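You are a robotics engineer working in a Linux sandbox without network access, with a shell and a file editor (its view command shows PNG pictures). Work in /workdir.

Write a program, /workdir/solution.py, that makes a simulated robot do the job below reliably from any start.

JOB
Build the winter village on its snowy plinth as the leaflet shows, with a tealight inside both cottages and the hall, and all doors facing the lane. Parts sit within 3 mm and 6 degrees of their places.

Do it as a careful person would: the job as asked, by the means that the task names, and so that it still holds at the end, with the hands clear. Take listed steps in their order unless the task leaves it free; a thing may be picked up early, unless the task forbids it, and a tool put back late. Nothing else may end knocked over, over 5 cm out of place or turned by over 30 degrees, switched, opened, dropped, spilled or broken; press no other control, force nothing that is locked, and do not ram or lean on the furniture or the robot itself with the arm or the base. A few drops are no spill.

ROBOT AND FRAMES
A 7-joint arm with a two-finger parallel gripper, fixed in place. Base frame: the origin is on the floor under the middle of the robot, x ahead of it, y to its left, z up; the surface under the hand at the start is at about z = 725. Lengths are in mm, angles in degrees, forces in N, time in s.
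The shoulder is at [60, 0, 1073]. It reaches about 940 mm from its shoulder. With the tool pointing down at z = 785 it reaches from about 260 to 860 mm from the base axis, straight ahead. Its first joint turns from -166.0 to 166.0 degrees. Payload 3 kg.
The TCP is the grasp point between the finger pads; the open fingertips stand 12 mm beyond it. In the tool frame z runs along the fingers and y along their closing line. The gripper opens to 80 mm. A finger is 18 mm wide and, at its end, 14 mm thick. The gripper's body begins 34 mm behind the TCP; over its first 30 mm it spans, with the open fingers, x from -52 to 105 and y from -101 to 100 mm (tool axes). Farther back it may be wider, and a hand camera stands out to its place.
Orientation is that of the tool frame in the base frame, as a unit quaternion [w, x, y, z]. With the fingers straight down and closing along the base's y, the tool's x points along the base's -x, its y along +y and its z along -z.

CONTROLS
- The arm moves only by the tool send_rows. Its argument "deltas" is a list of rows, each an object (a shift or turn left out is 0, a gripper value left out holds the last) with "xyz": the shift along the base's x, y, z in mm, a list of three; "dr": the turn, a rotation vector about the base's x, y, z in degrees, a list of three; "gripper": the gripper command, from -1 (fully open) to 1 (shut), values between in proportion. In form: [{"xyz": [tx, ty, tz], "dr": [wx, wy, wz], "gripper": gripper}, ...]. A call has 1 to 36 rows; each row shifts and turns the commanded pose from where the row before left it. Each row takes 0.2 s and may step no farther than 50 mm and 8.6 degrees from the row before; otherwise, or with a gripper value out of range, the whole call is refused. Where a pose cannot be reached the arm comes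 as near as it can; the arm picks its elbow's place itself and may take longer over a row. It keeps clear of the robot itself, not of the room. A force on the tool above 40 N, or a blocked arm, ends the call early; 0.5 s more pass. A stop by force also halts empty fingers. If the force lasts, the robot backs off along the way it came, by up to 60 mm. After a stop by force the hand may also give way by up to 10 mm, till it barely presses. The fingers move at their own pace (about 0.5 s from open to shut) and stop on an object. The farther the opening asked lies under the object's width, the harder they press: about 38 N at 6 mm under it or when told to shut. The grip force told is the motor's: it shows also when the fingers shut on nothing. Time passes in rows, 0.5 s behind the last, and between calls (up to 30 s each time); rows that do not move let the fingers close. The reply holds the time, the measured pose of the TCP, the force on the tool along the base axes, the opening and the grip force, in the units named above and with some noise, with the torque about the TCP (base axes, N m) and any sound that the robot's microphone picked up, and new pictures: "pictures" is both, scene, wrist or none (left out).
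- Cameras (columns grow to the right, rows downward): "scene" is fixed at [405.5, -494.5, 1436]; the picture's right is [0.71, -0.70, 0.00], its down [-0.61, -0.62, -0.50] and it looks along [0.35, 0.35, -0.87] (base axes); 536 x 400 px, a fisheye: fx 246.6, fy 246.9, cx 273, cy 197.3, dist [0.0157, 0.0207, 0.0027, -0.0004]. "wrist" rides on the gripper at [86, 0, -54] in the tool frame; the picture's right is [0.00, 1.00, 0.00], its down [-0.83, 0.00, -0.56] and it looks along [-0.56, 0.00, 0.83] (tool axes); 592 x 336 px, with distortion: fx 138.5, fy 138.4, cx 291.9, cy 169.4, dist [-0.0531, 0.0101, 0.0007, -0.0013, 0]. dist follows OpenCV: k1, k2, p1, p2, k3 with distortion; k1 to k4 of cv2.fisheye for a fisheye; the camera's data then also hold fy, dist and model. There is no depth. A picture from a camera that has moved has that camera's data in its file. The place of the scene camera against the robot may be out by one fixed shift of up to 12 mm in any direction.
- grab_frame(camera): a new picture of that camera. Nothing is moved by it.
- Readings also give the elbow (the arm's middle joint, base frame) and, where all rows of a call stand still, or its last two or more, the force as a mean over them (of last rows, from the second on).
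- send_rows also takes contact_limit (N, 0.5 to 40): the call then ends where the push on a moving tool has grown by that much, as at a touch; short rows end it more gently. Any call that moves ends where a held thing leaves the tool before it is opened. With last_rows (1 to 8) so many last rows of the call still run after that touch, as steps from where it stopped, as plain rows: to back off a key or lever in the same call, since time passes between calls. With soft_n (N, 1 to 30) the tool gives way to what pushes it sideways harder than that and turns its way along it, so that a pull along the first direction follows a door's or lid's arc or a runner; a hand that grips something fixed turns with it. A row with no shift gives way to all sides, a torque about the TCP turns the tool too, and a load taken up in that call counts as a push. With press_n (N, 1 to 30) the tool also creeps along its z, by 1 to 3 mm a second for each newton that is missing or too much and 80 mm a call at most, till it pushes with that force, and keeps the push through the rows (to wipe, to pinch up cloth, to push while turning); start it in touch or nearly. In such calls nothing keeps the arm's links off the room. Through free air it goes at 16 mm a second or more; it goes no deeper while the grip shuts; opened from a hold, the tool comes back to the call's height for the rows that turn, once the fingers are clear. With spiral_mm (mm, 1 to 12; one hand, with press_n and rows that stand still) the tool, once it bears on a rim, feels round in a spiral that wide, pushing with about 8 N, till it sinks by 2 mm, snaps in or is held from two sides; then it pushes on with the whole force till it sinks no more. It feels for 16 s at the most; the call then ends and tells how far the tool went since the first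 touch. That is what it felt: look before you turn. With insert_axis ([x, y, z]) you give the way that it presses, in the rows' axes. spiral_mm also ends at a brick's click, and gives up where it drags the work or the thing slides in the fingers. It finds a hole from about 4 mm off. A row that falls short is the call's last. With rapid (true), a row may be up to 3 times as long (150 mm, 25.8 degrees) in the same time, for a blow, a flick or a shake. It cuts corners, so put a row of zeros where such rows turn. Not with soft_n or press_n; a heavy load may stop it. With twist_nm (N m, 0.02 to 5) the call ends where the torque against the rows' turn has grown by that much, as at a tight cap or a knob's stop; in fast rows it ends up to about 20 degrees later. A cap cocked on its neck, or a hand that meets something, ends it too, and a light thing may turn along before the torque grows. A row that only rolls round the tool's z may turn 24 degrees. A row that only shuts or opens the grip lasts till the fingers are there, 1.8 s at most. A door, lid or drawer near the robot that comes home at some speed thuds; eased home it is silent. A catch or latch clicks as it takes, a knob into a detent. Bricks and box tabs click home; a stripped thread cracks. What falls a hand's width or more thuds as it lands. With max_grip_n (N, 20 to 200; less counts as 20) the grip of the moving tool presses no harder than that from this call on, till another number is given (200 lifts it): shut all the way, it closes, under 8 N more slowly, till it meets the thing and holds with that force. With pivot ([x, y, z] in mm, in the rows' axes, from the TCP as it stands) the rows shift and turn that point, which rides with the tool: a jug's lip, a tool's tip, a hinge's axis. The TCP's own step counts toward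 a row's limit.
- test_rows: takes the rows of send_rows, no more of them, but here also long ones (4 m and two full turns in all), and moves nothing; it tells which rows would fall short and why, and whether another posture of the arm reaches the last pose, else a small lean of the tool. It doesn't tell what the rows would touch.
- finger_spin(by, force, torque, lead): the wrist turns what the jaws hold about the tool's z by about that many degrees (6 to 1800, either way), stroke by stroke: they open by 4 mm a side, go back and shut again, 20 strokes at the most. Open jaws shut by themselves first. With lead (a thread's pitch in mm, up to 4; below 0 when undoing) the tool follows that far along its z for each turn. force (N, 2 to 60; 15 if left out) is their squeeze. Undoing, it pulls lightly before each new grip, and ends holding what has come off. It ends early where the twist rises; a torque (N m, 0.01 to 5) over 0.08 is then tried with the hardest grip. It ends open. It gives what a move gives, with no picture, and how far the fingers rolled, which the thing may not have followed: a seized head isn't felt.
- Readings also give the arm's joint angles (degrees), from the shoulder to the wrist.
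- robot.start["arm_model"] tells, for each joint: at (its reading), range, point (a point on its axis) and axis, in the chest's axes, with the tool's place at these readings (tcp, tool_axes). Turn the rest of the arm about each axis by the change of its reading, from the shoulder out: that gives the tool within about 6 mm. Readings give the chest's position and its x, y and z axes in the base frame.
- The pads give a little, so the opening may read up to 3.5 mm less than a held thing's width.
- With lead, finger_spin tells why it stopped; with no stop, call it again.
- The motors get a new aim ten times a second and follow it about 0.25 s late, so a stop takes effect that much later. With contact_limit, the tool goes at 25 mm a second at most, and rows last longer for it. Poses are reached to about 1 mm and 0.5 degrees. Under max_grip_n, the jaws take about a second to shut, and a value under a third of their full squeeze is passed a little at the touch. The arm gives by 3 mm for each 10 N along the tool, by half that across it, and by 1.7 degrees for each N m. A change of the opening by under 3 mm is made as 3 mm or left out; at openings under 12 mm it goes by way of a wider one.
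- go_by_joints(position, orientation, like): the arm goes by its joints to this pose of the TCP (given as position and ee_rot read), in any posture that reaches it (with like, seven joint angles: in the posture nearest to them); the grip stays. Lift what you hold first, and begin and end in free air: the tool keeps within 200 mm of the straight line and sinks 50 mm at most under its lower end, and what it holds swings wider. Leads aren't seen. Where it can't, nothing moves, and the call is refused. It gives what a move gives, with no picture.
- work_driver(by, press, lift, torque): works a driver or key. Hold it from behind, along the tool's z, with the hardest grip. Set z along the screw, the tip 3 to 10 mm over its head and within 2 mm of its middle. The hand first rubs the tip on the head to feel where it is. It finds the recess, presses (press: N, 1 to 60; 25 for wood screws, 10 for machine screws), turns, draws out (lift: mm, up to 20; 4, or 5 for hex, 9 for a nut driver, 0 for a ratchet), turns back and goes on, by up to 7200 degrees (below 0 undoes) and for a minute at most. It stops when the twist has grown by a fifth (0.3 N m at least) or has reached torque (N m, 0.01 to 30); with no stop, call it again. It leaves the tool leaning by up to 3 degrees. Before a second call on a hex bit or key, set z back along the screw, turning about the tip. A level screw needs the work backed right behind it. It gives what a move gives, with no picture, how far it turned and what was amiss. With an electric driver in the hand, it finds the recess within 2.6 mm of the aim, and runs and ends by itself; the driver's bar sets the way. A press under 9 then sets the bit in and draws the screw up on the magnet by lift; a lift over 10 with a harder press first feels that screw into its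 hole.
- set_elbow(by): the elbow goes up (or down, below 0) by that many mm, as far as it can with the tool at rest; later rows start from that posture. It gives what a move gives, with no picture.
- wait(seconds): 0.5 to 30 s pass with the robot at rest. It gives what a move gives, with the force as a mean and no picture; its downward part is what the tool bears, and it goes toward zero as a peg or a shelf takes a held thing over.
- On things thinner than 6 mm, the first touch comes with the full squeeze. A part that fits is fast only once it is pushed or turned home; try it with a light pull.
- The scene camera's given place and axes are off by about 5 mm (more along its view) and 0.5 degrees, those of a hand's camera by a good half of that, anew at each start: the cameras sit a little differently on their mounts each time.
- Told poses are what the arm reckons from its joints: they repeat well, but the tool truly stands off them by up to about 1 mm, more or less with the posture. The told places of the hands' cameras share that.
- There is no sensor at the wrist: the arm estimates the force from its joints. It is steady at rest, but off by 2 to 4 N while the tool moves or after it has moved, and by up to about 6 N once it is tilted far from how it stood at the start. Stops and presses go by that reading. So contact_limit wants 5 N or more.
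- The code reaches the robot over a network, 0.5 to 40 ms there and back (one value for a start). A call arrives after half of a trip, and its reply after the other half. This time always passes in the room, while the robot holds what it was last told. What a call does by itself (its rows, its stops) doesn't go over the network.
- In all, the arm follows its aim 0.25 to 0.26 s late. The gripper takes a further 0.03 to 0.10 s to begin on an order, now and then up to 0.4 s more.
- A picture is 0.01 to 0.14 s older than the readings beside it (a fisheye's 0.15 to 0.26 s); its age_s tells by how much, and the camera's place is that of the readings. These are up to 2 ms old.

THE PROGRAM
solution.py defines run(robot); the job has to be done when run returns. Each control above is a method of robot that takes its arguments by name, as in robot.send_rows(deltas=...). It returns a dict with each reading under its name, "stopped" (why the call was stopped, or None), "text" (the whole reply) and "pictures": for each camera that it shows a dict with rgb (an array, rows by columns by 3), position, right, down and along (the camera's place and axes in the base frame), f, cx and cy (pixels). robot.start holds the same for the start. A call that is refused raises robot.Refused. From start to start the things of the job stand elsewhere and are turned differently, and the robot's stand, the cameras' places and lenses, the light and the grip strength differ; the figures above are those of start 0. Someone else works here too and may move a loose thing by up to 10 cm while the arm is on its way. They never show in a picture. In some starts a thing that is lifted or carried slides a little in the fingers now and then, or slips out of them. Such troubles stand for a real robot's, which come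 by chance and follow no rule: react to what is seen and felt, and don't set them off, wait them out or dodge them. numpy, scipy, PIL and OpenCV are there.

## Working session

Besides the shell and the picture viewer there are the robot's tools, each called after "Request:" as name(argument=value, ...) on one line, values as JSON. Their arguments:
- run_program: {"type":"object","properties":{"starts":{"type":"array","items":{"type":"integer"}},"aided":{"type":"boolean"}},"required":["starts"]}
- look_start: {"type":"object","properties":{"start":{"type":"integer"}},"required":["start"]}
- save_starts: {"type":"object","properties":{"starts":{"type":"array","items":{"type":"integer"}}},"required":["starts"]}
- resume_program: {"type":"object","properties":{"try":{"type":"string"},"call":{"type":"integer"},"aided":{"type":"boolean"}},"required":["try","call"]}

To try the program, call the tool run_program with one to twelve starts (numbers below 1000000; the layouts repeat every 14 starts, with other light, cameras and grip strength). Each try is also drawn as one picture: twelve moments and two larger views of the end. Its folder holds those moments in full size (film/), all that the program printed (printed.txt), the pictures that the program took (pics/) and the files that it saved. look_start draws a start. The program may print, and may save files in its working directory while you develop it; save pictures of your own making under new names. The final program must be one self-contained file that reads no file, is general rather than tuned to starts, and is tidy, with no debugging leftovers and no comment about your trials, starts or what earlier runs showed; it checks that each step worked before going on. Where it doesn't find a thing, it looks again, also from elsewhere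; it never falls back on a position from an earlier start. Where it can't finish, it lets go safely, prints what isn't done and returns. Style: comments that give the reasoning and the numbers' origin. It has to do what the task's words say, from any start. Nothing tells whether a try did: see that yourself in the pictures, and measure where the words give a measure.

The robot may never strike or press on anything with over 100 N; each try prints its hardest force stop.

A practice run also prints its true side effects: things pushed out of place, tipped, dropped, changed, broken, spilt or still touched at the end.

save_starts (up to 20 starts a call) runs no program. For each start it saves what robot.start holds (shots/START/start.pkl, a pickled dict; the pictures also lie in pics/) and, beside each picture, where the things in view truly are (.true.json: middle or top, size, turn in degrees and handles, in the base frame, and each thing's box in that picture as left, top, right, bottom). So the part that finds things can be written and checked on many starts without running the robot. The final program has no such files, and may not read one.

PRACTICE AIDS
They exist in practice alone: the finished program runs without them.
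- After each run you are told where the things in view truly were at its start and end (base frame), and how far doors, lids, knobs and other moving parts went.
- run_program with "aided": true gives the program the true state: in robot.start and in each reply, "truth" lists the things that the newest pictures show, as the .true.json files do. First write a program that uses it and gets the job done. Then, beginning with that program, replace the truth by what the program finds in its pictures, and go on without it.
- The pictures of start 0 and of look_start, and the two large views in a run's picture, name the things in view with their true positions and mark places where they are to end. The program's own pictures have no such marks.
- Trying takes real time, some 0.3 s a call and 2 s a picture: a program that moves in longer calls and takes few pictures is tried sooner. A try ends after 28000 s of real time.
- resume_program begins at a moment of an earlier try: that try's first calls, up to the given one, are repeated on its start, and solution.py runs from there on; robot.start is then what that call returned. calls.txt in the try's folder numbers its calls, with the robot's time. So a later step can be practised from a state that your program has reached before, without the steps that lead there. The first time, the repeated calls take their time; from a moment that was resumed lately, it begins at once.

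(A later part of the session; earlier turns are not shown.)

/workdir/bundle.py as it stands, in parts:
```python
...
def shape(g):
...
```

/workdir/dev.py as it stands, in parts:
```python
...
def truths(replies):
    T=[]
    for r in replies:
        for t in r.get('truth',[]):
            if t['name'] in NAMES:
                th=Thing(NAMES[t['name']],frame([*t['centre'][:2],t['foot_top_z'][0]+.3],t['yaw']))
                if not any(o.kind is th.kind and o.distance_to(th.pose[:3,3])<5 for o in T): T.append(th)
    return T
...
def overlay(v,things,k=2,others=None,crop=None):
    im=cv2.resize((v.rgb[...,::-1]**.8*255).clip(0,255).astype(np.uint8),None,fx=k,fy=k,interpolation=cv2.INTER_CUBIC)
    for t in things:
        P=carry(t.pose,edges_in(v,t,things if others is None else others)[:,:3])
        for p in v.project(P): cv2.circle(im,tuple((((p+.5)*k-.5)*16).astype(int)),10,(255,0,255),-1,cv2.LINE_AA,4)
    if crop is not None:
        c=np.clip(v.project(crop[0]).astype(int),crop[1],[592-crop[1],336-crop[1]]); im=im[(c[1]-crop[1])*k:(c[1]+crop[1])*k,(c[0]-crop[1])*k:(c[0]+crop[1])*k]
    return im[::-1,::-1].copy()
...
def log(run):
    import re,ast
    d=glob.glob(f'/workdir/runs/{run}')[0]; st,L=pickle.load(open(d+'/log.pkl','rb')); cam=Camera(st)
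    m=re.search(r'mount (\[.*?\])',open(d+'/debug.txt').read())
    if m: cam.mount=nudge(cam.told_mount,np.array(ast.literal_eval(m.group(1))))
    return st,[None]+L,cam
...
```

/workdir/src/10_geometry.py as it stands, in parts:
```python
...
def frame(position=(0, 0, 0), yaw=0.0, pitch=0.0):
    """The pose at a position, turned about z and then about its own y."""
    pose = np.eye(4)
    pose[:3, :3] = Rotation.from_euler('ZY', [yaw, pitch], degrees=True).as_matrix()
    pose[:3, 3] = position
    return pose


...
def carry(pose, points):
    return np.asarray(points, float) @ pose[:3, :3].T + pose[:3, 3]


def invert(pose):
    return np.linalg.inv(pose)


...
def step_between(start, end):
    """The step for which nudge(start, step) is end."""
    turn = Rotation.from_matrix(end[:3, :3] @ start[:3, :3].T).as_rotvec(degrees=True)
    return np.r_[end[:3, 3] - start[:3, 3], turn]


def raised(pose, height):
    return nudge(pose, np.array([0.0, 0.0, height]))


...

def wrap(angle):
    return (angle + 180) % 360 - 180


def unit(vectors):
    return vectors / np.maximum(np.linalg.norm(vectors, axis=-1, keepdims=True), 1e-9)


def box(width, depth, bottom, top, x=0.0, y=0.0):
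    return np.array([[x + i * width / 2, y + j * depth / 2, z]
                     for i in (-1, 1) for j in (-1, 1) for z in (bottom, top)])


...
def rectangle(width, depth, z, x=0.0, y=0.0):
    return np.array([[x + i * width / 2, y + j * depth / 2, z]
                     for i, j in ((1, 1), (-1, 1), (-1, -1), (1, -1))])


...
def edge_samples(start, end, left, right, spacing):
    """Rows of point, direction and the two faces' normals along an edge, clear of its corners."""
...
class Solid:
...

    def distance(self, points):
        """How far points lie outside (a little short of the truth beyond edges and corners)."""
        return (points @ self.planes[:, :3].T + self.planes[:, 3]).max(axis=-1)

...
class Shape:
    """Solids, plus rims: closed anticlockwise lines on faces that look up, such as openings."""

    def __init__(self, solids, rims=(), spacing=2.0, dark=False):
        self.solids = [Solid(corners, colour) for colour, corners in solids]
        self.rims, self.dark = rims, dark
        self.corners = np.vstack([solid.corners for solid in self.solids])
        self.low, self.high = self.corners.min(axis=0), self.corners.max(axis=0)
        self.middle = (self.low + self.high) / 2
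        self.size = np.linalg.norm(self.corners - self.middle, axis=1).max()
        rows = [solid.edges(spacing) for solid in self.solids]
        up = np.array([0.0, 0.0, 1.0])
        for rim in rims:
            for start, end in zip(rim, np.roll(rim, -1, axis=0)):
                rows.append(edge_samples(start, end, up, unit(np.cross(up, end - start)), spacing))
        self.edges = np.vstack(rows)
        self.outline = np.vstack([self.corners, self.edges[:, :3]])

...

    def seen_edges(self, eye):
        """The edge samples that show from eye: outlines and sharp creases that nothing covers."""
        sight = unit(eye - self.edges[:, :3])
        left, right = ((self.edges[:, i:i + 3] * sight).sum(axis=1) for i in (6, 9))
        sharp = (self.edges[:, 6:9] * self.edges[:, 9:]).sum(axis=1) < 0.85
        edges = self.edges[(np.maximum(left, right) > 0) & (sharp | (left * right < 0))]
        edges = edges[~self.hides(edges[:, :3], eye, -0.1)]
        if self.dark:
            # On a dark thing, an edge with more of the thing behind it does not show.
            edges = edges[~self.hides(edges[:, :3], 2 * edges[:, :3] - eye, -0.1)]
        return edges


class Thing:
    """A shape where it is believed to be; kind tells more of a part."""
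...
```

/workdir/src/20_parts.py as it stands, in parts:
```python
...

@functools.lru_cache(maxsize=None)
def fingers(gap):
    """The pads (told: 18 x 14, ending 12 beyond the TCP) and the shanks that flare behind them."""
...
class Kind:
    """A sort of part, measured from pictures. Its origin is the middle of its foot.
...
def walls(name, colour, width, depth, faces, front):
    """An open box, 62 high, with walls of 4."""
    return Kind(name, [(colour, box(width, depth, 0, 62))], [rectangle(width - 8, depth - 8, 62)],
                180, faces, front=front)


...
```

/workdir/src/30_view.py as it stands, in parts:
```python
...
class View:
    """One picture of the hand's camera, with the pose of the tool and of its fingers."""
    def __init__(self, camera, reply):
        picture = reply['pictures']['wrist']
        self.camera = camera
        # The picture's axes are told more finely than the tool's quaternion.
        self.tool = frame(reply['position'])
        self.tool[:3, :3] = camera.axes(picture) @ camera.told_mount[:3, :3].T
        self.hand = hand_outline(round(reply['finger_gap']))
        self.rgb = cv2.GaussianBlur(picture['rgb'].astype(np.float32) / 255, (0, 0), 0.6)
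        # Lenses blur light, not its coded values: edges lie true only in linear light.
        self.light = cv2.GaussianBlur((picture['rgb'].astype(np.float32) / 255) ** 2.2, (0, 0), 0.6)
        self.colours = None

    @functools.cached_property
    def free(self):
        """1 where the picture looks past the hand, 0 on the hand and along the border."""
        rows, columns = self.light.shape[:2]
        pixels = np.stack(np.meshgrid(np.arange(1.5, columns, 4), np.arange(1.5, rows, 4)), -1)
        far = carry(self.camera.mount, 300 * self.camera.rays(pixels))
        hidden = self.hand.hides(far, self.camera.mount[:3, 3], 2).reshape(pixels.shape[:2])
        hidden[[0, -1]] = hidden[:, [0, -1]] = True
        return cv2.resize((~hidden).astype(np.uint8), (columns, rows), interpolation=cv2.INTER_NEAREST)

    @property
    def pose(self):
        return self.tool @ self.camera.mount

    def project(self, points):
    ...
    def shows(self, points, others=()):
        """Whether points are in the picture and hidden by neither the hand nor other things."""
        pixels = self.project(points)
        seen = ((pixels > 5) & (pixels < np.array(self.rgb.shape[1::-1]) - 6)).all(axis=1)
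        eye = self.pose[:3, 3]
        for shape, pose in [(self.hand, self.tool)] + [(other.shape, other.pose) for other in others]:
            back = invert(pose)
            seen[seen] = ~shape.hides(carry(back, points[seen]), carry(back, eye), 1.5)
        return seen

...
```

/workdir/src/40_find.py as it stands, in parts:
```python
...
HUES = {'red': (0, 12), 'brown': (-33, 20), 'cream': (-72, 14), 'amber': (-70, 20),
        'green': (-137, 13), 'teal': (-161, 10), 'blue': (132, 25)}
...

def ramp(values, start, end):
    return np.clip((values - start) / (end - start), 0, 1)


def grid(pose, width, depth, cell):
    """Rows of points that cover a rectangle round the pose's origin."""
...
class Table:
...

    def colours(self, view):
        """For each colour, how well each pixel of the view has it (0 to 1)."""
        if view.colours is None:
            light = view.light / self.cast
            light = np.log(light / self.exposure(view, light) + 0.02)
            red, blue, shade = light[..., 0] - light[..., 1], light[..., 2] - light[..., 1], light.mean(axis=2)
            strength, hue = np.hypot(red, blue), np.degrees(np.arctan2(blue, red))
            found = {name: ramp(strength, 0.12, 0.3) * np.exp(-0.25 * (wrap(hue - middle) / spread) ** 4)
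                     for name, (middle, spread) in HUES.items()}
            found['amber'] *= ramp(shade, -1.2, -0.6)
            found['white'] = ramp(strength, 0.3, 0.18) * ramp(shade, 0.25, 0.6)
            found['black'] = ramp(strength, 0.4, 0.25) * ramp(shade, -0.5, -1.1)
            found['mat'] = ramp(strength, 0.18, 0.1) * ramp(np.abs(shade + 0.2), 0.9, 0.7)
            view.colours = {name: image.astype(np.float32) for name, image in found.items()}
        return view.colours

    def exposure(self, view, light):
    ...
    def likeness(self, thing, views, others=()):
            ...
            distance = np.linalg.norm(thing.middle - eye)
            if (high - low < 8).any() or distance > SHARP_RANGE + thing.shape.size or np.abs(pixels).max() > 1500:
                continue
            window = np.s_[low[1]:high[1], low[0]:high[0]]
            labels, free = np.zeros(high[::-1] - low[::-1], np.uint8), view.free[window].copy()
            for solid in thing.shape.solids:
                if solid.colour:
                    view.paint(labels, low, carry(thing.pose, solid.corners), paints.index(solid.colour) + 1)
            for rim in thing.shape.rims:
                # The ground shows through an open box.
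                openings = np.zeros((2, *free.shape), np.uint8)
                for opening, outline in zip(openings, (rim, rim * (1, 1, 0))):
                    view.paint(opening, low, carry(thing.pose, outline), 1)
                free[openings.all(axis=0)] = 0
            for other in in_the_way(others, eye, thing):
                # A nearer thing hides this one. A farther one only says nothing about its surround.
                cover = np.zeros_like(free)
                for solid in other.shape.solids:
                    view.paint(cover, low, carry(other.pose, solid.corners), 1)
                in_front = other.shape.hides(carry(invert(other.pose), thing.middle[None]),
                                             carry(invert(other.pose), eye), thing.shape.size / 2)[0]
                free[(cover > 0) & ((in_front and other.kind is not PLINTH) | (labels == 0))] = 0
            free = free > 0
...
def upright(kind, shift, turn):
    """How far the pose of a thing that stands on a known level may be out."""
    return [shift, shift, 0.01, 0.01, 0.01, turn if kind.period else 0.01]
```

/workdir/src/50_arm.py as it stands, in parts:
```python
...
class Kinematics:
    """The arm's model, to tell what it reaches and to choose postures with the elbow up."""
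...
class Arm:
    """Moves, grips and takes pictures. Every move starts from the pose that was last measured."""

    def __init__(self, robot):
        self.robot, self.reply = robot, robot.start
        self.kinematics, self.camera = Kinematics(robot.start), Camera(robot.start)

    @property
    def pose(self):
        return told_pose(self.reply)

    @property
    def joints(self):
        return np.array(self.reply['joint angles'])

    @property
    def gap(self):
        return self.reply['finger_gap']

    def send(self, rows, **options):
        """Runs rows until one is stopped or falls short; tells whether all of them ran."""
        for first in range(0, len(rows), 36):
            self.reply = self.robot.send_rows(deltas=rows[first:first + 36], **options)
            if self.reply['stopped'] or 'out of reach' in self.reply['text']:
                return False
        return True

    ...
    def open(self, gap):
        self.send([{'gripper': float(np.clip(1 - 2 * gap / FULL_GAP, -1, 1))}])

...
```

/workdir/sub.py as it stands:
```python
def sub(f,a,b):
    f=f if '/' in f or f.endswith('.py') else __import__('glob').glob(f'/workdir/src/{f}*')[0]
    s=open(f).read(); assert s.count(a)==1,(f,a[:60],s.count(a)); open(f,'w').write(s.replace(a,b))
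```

View /workdir/v/a.png

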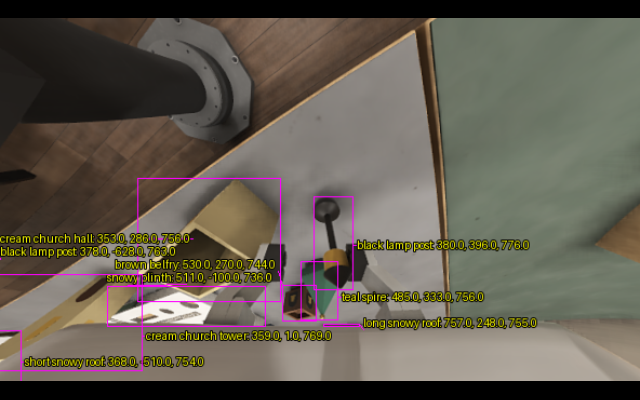

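```bash
cd /workdir; cat > t22.py <<'E'
exec(open('dev.py').read())
for s in (37,30,35,28):
    st,L,cam=log(f'018_start{s}'); idx=[i for i in range(1,len(L)) if L[i][2]['pictures']]
    n=next(i for i in idx if L[i][1]['tag']=='ref'); sv=[i for i in idx if i<n-5]
    T=truths([st]+[L[i][2] for i in sv]); pl=[t for t in T if t.kind is PLINTH][0]; m0=cam.mount.copy()
    V=[View(cam,L[i][2]) for i in sv]
    sh=fit(pl,V,[2,2,.3,.01,.01,1],reaches=(3,2,1.3,1.3)); p0=pl.pose.copy()
    print(s,len(sv),'survey',step_between(cam.told_mount,m0),round(sh,2),[round(float(fit(Thing(PLINTH,p0),[v],[.01]*6,reaches=(1.3,))),2) for v in V[-6:]])
    H=[i for i in idx if L[i][1]['tag']=='hold'][:12]; V2=[View(cam,L[i][2]) for i in H]
    sh=fit(pl,V+V2,[2,2,2,.01,.01,1],reaches=(3,2,1.3,1.3,1.3,1.3),calibrate=True)
    print('   all  ',step_between(cam.told_mount,cam.mount),round(sh,2),step_between(p0,pl.pose),pl.pose[2,3].round(2))
    cam.mount=m0
    for v in V2[::2]:
        t=Thing(PLINTH,p0); sh=fit(t,[v],[2,2,.8,.1,.1,.4],reaches=(4,2.5,1.5,1.3)); P=invert(p0)@v.tool
        print('      ',(carry(t.pose,P[:3,3])-v.tool[:3,3]).round(1),round(sh,2),end='')
    print()
E
python t22.py; grep placed runs/018_start37/debug.txt | sed 's/.*err//' | cut -c1-20 | tr '\n' ' '
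```

```text
37 17 survey [-1.38  2.47  1.43  0.62  0.27 -0.29] 0.94 [0.0, 1.0, 0.99, 1.0, 1.0, 1.0]
   all   [-1.32  2.21  1.38  0.6   0.26 -0.28] 0.81 [-0.17 -0.22  0.02 -0.01 -0.02 -0.01] 724.97
       [0.3 0.3 0.2] 0.92       [-0.7 -0.9  0.1] 0.95       [-0.5 -0.7  0.1] 0.83       [-0.5 -0.8  0.3] 0.78       [-0.4 -0.6 -0.1] 0.59       [-0.8 -0.9  0.1] 0.6
30 17 survey [-0.96  1.05 -0.55  0.08  0.02  0.13] 0.91 [0.0, 0.89, 0.97, 0.97, 0.97, 0.9]
   all   [-0.53  1.08 -1.01  0.11 -0.02  0.1 ] 0.79 [0.18 0.02 0.08 0.02 0.02 0.  ] 724.89
       [ 0.4  0.5 -0.9] 0.94       [ 0.6  0.2 -0.7] 0.79       [ 0.4  0.  -0.7] 0.49       [ 0.9  0.1 -0.8] 0.72       [ 0.7  0.5 -0.7] 0.52       [ 0.2  0.5 -1.1] 0.53
35 17 survey [ 1.16  3.44 -6.5  -0.19 -0.12  0.01] 0.92 [0.0, 0.98, 1.0, 1.0, 1.0, 0.99]
   all   [ 1.21  3.18 -6.36 -0.22 -0.13  0.02] 0.84 [ 0.08 -0.12 -0.16  0.01  0.01 -0.03] 724.85
       [ 0.4  0.1 -0.1] 0.84       [ 0.  -0.4 -0. ] 0.95       [-0.1 -0.4 -0.1] 0.8       [ 0.2 -0.5 -0. ] 0.77       [0.2 0.1 0.1] 0.54       [-0.2 -0.1 -0.2] 0.6
28 17 survey [-1.55 -1.1  -0.75 -0.37 -0.41 -0.25] 0.96 [0.62, 0.99, 1.0, 1.0, 1.0, 1.0]
   all   [-1.57 -1.13 -0.81 -0.39 -0.4  -0.24] 0.87 [-0.   -0.04 -0.04  0.01 -0.   -0.01] 724.66
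       [ 0.1 -0.1 -0.1] 0.93       [-0.  -0.2 -0.2] 0.94       [-0.3  0.1 -0.2] 0.79       [-0.  -0.2 -0. ] 0.83       [-0.3 -0.  -0.1] 0.57       [-0.1  0.1 -0.3] 0.58
 [1.1 0.7] z -0.1 ya  [0.6 0.8] z -0.1 ya  [1.4 1. ] z -0.1 ya  [1.  1.5] z -0.1 ya  [1.2 1.4] z -0.1 ya  [1.3 0.7] z -0.1 ya  [0.7 1.3] z -0.1 ya  [0.7 1.7] z -0.1 ya  [1.  0.7] z -0.1 ya  [1.1 1.3] z -0.1 ya  [0.6 1.1] z -0.1 ya  [0.6 0.5] z -0.1 ya  placed fence call 3  placed left lamp ca  placed right lamp c  [1.  0.1] z -0.1 ya  [2.1 0.4] z -0.1 ya  [2. 1.] z -0.1 yaw  
```

```bash
cd /workdir; cp -r src src_v1; python - <<'E'
from sub import sub
sub('10','''def wrap(angle):''','''def tilt_of(pose):
    return np.degrees(np.arccos(np.clip(pose[2, 2], -1, 1)))


def wrap(angle):''')
sub('10','''def box(width''','''def ramp(values, start, end):
    return np.clip((values - start) / (end - start), 0, 1)


def box(width''')
sub('40','''def ramp(values, start, end):
    return np.clip((values - start) / (end - start), 0, 1)


''','')
sub('10','''    def distance(self, points):
        """How far points lie outside''','''    def skin(self, spacing):
        """Rows of point and normal, strewn evenly over the surface."""
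        triangles = self.hull.points[self.hull.simplices]
        areas = np.linalg.norm(np.cross(*(triangles[:, 1:] - triangles[:, :1]).swapaxes(0, 1)), axis=1) / 2
        count = np.arange(int(areas.sum() / spacing ** 2) + 1)
        faces = np.searchsorted(areas.cumsum() / areas.sum(), (count + 0.5) / len(count))
        # Steps of irrational length fill a square without clumps; it is folded onto the triangle.
        spots = np.sort(count[:, None] * (0.7549, 0.5698) % 1, axis=1)
        shares = np.diff(spots, prepend=0, append=1, axis=1)
        return np.c_[(shares[:, :, None] * triangles[faces]).sum(axis=1), self.hull.equations[faces, :3]]

    def distance(self, points):
        """How far points lie outside''')
sub('10','''"""Solids, plus rims: closed anticlockwise lines on faces that look up, such as openings."""''','''"""Solids, plus rims: the lines round openings in their faces, anticlockwise from outside."""''')
sub('10','''        up = np.array([0.0, 0.0, 1.0])
        for rim in rims:
            for start, end in zip(rim, np.roll(rim, -1, axis=0)):
                rows.append(edge_samples(start, end, up, unit(np.cross(up, end - start)), spacing))
''','''        for rim in rims:
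            out = unit(np.cross(rim[1] - rim[0], rim[2] - rim[1]))
            for start, end in zip(rim, np.roll(rim, -1, axis=0)):
                rows.append(edge_samples(start, end, out, unit(np.cross(out, end - start)), spacing))
''')
sub('10','''    def seen_edges(self, eye):''','''    @functools.cache
    def cloud(self, spacing):
        """Points all over the shape, its edges and corners included, about so far apart."""
        points = np.vstack([self.outline] + [solid.skin(spacing / 2)[:, :3] for solid in self.solids])
        return points[np.unique((points / spacing).round(), axis=0, return_index=True)[1]]

    def seen_edges(self, eye):''')
sub('10','''    @property
    def corners(self):
        return carry(self.pose, self.shape.corners)
''','''    @property
    def corners(self):
        return carry(self.pose, self.shape.corners)

    @property
    def top(self):
        return self.corners[:, 2].max()

    @property
    def bottom(self):
        return self.corners[:, 2].min()
''')
sub('30','''        self.rgb = cv2.GaussianBlur(picture['rgb'].astype(np.float32) / 255, (0, 0), 0.6)
''','')
sub('30','''np.array(self.rgb.shape[1::-1])''','''np.array(self.light.shape[1::-1])''')
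sub('40','''    def colours(self, view):
        """For each colour, how well each pixel of the view has it (0 to 1)."""''','''    def colour(self, view, name):
        """How well each pixel of the view has the colour (0 to 1)."""''')
sub('40','''            found = {name: ramp(strength, 0.12, 0.3) * np.exp(-0.25 * (wrap(hue - middle) / spread) ** 4)
                     for name, (middle, spread) in HUES.items()}''','''            found = {paint: ramp(strength, 0.12, 0.3) * np.exp(-0.25 * (wrap(hue - middle) / spread) ** 4)
                     for paint, (middle, spread) in HUES.items()}''')
sub('40','''            view.colours = {name: image.astype(np.float32) for name, image in found.items()}
        return view.colours
''','''            view.colours = {paint: (255 * image).astype(np.uint8) for paint, image in found.items()}
        return view.colours[name] / np.float32(255)
''')
s=open('src/40_find.py').read()
import re
s=re.sub(r"self\.colours\(view\)\[('?\w+'?)\]",r"self.colour(view, \1)",s); open('src/40_find.py','w').write(s)
sub('40','''            for rim in thing.shape.rims:
                # The ground shows through an open box.
                openings = np.zeros((2, *free.shape), np.uint8)
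                for opening, outline in zip(openings, (rim, rim * (1, 1, 0))):
                    view.paint(opening, low, carry(thing.pose, outline), 1)
                free[openings.all(axis=0)] = 0
''','''            if len(thing.shape.rims) == 2:
                # The ground shows through a box that is open at both ends.
                openings = np.zeros((2, *free.shape), np.uint8)
                for opening, rim in zip(openings, thing.shape.rims):
                    view.paint(opening, low, carry(thing.pose, rim), 1)
                free[openings.all(axis=0)] = 0
''')
sub('20','''    return Kind(name, [(colour, box(width, depth, 0, 62))], [rectangle(width - 8, depth - 8, 62)],
                180, faces, front=front)''','''    rims = [rectangle(width - 8, depth - 8, 62), rectangle(width - 8, depth - 8, 0)[::-1]]
    return Kind(name, [(colour, box(width, depth, 0, 62))], rims, 180, faces, front=front)''')
sub('dev.py','''(v.rgb[...,::-1]**.8*255)''','''(v.light[...,::-1]**(.8/2.2)*255)''')
E
sed -i 's/@functools.lru_cache(maxsize=None)/@functools.cache/' src/*.py; python -V; python - <<'E'
exec(open('/workdir/dev.py').read())
st,L,cam=log('018_start32'); K=Kinematics(st); print(K.points.round(0),K.tool[:3,3],K.zero)
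print(len(HAND_BODY.cloud(14)),len(fingers(50).cloud(14)),len(HALL.shape.cloud(14)))
# share of edges after placing and in the two picking views
import re
KINDS={s.kind.name:s.kind for s in STEPS}; S=collections.defaultdict(list)
for s in (28,29,30,32,35,36,37):
    st,L,cam=log(f'018_start{s}'); D=open(f'runs/018_start{s}/debug.txt').read()
    pl=[t for t in truths([st]+[x[2] for x in L[1:40]]) if t.kind is PLINTH][0]; fit(pl,[View(cam,L[i][2]) for i in range(1,50) if L[i][2]['pictures']][:17],[2,2,.3,.01,.01,1]); B={}
    for name,c in re.findall(r' placed (.*?) call (\d+)',D):
        step=[x for x in STEPS if x.name==name][0]; v=View(cam,L[int(c)][2])
        seat=raised(B[step.on].pose,B[step.on].shape.high[2]-7) if step.on else pl.pose@frame([step.x,step.y,22-step.kind.depth])
        t=Thing(step.kind,seat); O=[pl,*B.values()]; a=fit(t,[v],upright(t.kind,1,1),O); u=Thing(step.kind,raised(seat,7)); b=fit(u,[v],upright(t.kind,1,1),O); B[name]=t
        S[step.kind.name].append((a,b))
for k,v in S.items(): v=np.array(v); print(k,len(v),v[:,0].min().round(2),np.median(v[:,0]).round(2),'| 7 mm off',np.median(v[:,1]).round(2),v[:,1].max().round(2))
E
```

```text
Python 3.13.15
[[  60.   -0. 1073.]
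 [  60.   -0. 1073.]
 [ -30.    7. 1376.]
 [  47.  -10. 1399.]
 [ 411.  -80. 1268.]
 [ 411.  -80. 1268.]
 [ 498.  -96. 1162.]] [ 497.56  -95.5  1061.6 ] [ -4.26 -16.65  -7.67 138.06  -2.53  58.47 -10.34]
1208 54 162
tealight 18 0.76 0.84 | 7 mm off 0.36 0.51
red cottage 7 0.67 0.82 | 7 mm off 0.34 0.45
hall 7 0.7 0.85 | 7 mm off 0.39 0.4
blue cottage 6 0.75 0.83 | 7 mm off 0.38 0.55
short roof 13 0.72 0.76 | 7 mm off 0.29 0.4
long roof 7 0.62 0.71 | 7 mm off 0.41 0.52
tower 7 0.69 0.91 | 7 mm off 0.44 0.53
belfry 7 0.76 0.9 | 7 mm off 0.35 0.41
spire 6 0.51 0.68 | 7 mm off 0.58 0.61
lamp 14 0.72 0.82 | 7 mm off 0.4 0.54
fir 21 0.58 0.83 | 7 mm off 0.48 0.72
fence 5 0.41 0.46 | 7 mm off 0.55 0.66
```

```bash
cd /workdir && ls && wc -l src/*.py && cat src/00*.py src/10_geometry.py
```

```text
bundle.py
col.pkl
d1.py
d2.py
dev.py
dims.py
ev.py
exp_head.py
faces.py
h1.py
kin.py
lf.py
lib.py
mk.py
mont.py
mounts.pkl
o0.txt
o1.txt
pics
runs
shots
sideview.py
solution.py
src
src_v1
start0
state.pkl
sub.py
t1.py
t10.py
t11.py
t12.py
t13.py
t14.py
t15.py
t16.py
t17.py
t18.py
t19.py
t2.py
t20.py
t21.py
t22.py
t3.py
t4.py
t5.py
t6.py
t7.py
t8.py
t9.py
v
x_debug.py
x_elbow.py
x_grip.py
x_near.py
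x_stat.py
x_survey.py
x_tmp.py
   16 src/00_head.py
  222 src/10_geometry.py
  141 src/20_parts.py
  184 src/30_view.py
  275 src/40_find.py
  148 src/50_arm.py
  187 src/60_plan.py
  260 src/70_job.py
 1433 total
"""Builds the winter village on its plinth, step by step as the leaflet shows.

The hand's camera is calibrated on the plinth and the parts are found by colour and outline. Each
part is then measured again from close by, gripped, measured in the hand together with the plinth,
and lowered into its recess, which leaves it 0.8 mm of play a side. Lengths are in mm, angles in
degrees, and poses are 4 x 4 matrices in the base frame unless said otherwise.
"""
import collections
import functools
import itertools

import cv2
import numpy as np
from scipy.spatial import ConvexHull
from scipy.spatial.transform import Rotation


# ---------------------------------------------------------------------------------- geometry

def frame(position=(0, 0, 0), yaw=0.0, pitch=0.0):
    """The pose at a position, turned about z and then about its own y."""
    pose = np.eye(4)
    pose[:3, :3] = Rotation.from_euler('ZY', [yaw, pitch], degrees=True).as_matrix()
    pose[:3, 3] = position
    return pose


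def tool_frame(position=(0, 0, 0), yaw=0.0, lean=0.0):
    """A pose of the TCP. The camera faces towards yaw; lean swings the fingers that way."""
    return frame(position, yaw, 180 - lean)


def carry(pose, points):
    return np.asarray(points, float) @ pose[:3, :3].T + pose[:3, 3]


def invert(pose):
    return np.linalg.inv(pose)


def nudge(pose, step):
    """The pose shifted by step[:3] and turned about its origin by the rotation vector step[3:]."""
    moved = pose.copy()
    moved[:3, 3] += step[:3]
    if len(step) > 3:
        moved[:3, :3] = Rotation.from_rotvec(step[3:], degrees=True).as_matrix() @ pose[:3, :3]
    return moved


def step_between(start, end):
    """The step for which nudge(start, step) is end."""
    turn = Rotation.from_matrix(end[:3, :3] @ start[:3, :3].T).as_rotvec(degrees=True)
    return np.r_[end[:3, 3] - start[:3, 3], turn]


def raised(pose, height):
    return nudge(pose, np.array([0.0, 0.0, height]))


def yaw_of(pose):
    """The turn about z, read from the y axis, which stays level when the tool leans."""
    return np.degrees(np.arctan2(-pose[0, 1], pose[1, 1]))


def tilt_of(pose):
    return np.degrees(np.arccos(np.clip(pose[2, 2], -1, 1)))


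def wrap(angle):
    return (angle + 180) % 360 - 180


def unit(vectors):
    return vectors / np.maximum(np.linalg.norm(vectors, axis=-1, keepdims=True), 1e-9)


def ramp(values, start, end):
    return np.clip((values - start) / (end - start), 0, 1)


def box(width, depth, bottom, top, x=0.0, y=0.0):
    return np.array([[x + i * width / 2, y + j * depth / 2, z]
                     for i in (-1, 1) for j in (-1, 1) for z in (bottom, top)])


def ring(diameter, z, x=0.0, y=0.0, corners=32):
    angles = np.arange(corners) * 2 * np.pi / corners
    return np.c_[x + diameter / 2 * np.cos(angles), y + diameter / 2 * np.sin(angles),
                 np.full(corners, z)]


def rectangle(width, depth, z, x=0.0, y=0.0):
    return np.array([[x + i * width / 2, y + j * depth / 2, z]
                     for i, j in ((1, 1), (-1, 1), (-1, -1), (1, -1))])


def lathe(*profile):
    """The corners of a turned solid, from (diameter, height) pairs."""
    return np.vstack([ring(diameter, z) for diameter, z in profile])


def prism(section, length, axis):
    """The corners of a solid with the given (across, z) section that runs along x or y."""
    corners = np.array([[end, across, z] for across, z in section for end in (-length / 2, length / 2)])
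    return corners if axis == 'x' else corners[:, [1, 0, 2]]


def edge_samples(start, end, left, right, spacing):
    """Rows of point, direction and the two faces' normals along an edge, clear of its corners."""
    length = np.linalg.norm(end - start)
    count = max(1, int(length / spacing) - 1)
    along = (np.arange(count) + 1) / (count + 1)
    points = start + along[:, None] * (end - start)
    return np.c_[points, np.tile(np.r_[(end - start) / length, left, right], (count, 1))]


class Solid:
    """A convex piece of a thing, in one colour."""

    def __init__(self, corners, colour=None):
        self.hull = ConvexHull(corners)
        self.corners = self.hull.points[self.hull.vertices]
        self.planes = np.unique(self.hull.equations.round(4), axis=0)
        self.colour = colour

    def edges(self, spacing):
        normals, rows = self.hull.equations[:, :3], []
        for face, neighbours in enumerate(self.hull.neighbors):
            for corner, other in enumerate(neighbours):
                if other > face and normals[face] @ normals[other] < 0.9999:
                    ends = self.hull.points[np.delete(self.hull.simplices[face], corner)]
                    rows.append(edge_samples(*ends, normals[face], normals[other], spacing))
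        return np.vstack(rows)

    def skin(self, spacing):
        """Rows of point and normal, strewn evenly over the surface."""
        triangles = self.hull.points[self.hull.simplices]
        areas = np.linalg.norm(np.cross(*(triangles[:, 1:] - triangles[:, :1]).swapaxes(0, 1)), axis=1) / 2
        count = np.arange(int(areas.sum() / spacing ** 2) + 1)
        faces = np.searchsorted(areas.cumsum() / areas.sum(), (count + 0.5) / len(count))
        # Steps of irrational length fill a square without clumps; it is folded onto the triangle.
        spots = np.sort(count[:, None] * (0.7549, 0.5698) % 1, axis=1)
        shares = np.diff(spots, prepend=0, append=1, axis=1)
        return np.c_[(shares[:, :, None] * triangles[faces]).sum(axis=1), self.hull.equations[faces, :3]]

    def distance(self, points):
        """How far points lie outside (a little short of the truth beyond edges and corners)."""
        return (points @ self.planes[:, :3].T + self.planes[:, 3]).max(axis=-1)

    def hides(self, points, eye, grow):
        """Whether the solid, grown by so much, lies on the lines of sight from eye to points."""
        depth = points @ self.planes[:, :3].T + self.planes[:, 3] - grow
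        rate = (eye - points) @ self.planes[:, :3].T
        crossing = -depth / np.where(np.abs(rate) < 1e-9, 1e-9, rate)
        enter = np.where(rate <= -1e-9, crossing, 0).max(axis=1).clip(0)
        leave = np.where(rate > -1e-9, crossing, 1).min(axis=1).clip(None, 1)
        return enter < leave


class Shape:
    """Solids, plus rims: the lines round openings in their faces, anticlockwise from outside."""

    def __init__(self, solids, rims=(), spacing=2.0, dark=False):
        self.solids = [Solid(corners, colour) for colour, corners in solids]
        self.rims, self.dark = rims, dark
        self.corners = np.vstack([solid.corners for solid in self.solids])
        self.low, self.high = self.corners.min(axis=0), self.corners.max(axis=0)
        self.middle = (self.low + self.high) / 2
        self.size = np.linalg.norm(self.corners - self.middle, axis=1).max()
        rows = [solid.edges(spacing) for solid in self.solids]
        for rim in rims:
            out = unit(np.cross(rim[1] - rim[0], rim[2] - rim[1]))
            for start, end in zip(rim, np.roll(rim, -1, axis=0)):
                rows.append(edge_samples(start, end, out, unit(np.cross(out, end - start)), spacing))
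        self.edges = np.vstack(rows)
        self.outline = np.vstack([self.corners, self.edges[:, :3]])

    def distance(self, points):
        return np.min([solid.distance(points) for solid in self.solids], axis=0)

    def hides(self, points, eye, grow):
        return np.any([solid.hides(points, eye, grow) for solid in self.solids], axis=0)

    @functools.cache
    def cloud(self, spacing):
        """Points all over the shape, its edges and corners included, about so far apart."""
        points = np.vstack([self.outline] + [solid.skin(spacing / 2)[:, :3] for solid in self.solids])
        return points[np.unique((points / spacing).round(), axis=0, return_index=True)[1]]

    def seen_edges(self, eye):
        """The edge samples that show from eye: outlines and sharp creases that nothing covers."""
        sight = unit(eye - self.edges[:, :3])
        left, right = ((self.edges[:, i:i + 3] * sight).sum(axis=1) for i in (6, 9))
        sharp = (self.edges[:, 6:9] * self.edges[:, 9:]).sum(axis=1) < 0.85
        edges = self.edges[(np.maximum(left, right) > 0) & (sharp | (left * right < 0))]
        edges = edges[~self.hides(edges[:, :3], eye, -0.1)]
        if self.dark:
            # On a dark thing, an edge with more of the thing behind it does not show.
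            edges = edges[~self.hides(edges[:, :3], 2 * edges[:, :3] - eye, -0.1)]
        return edges


class Thing:
    """A shape where it is believed to be; kind tells more of a part."""

    def __init__(self, kind, pose):
        self.kind, self.shape, self.pose = kind, getattr(kind, 'shape', kind), pose

    @property
    def middle(self):
        return carry(self.pose, self.shape.middle)

    @property
    def corners(self):
        return carry(self.pose, self.shape.corners)

    @property
    def top(self):
        return self.corners[:, 2].max()

    @property
    def bottom(self):
        return self.corners[:, 2].min()

    def distance_to(self, point):
        """Over the table, from the thing's middle."""
        return np.linalg.norm(self.middle[:2] - point[:2])

    def gap_to(self, other, limit):
        """The least distance to another thing (below 0 where they overlap), or limit if it is more."""
        if np.linalg.norm(self.middle - other.middle) < self.shape.size + other.shape.size + limit:
            into = invert(other.pose) @ self.pose
            for shape, points in ((other.shape, carry(into, self.shape.outline)),
                                  (self.shape, carry(invert(into), other.shape.corners))):
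                near = points[((points > shape.low - abs(limit)) & (points < shape.high + abs(limit))).all(axis=1)]
                if len(near):
                    limit = min(limit, shape.distance(near).min())
        return limit
```

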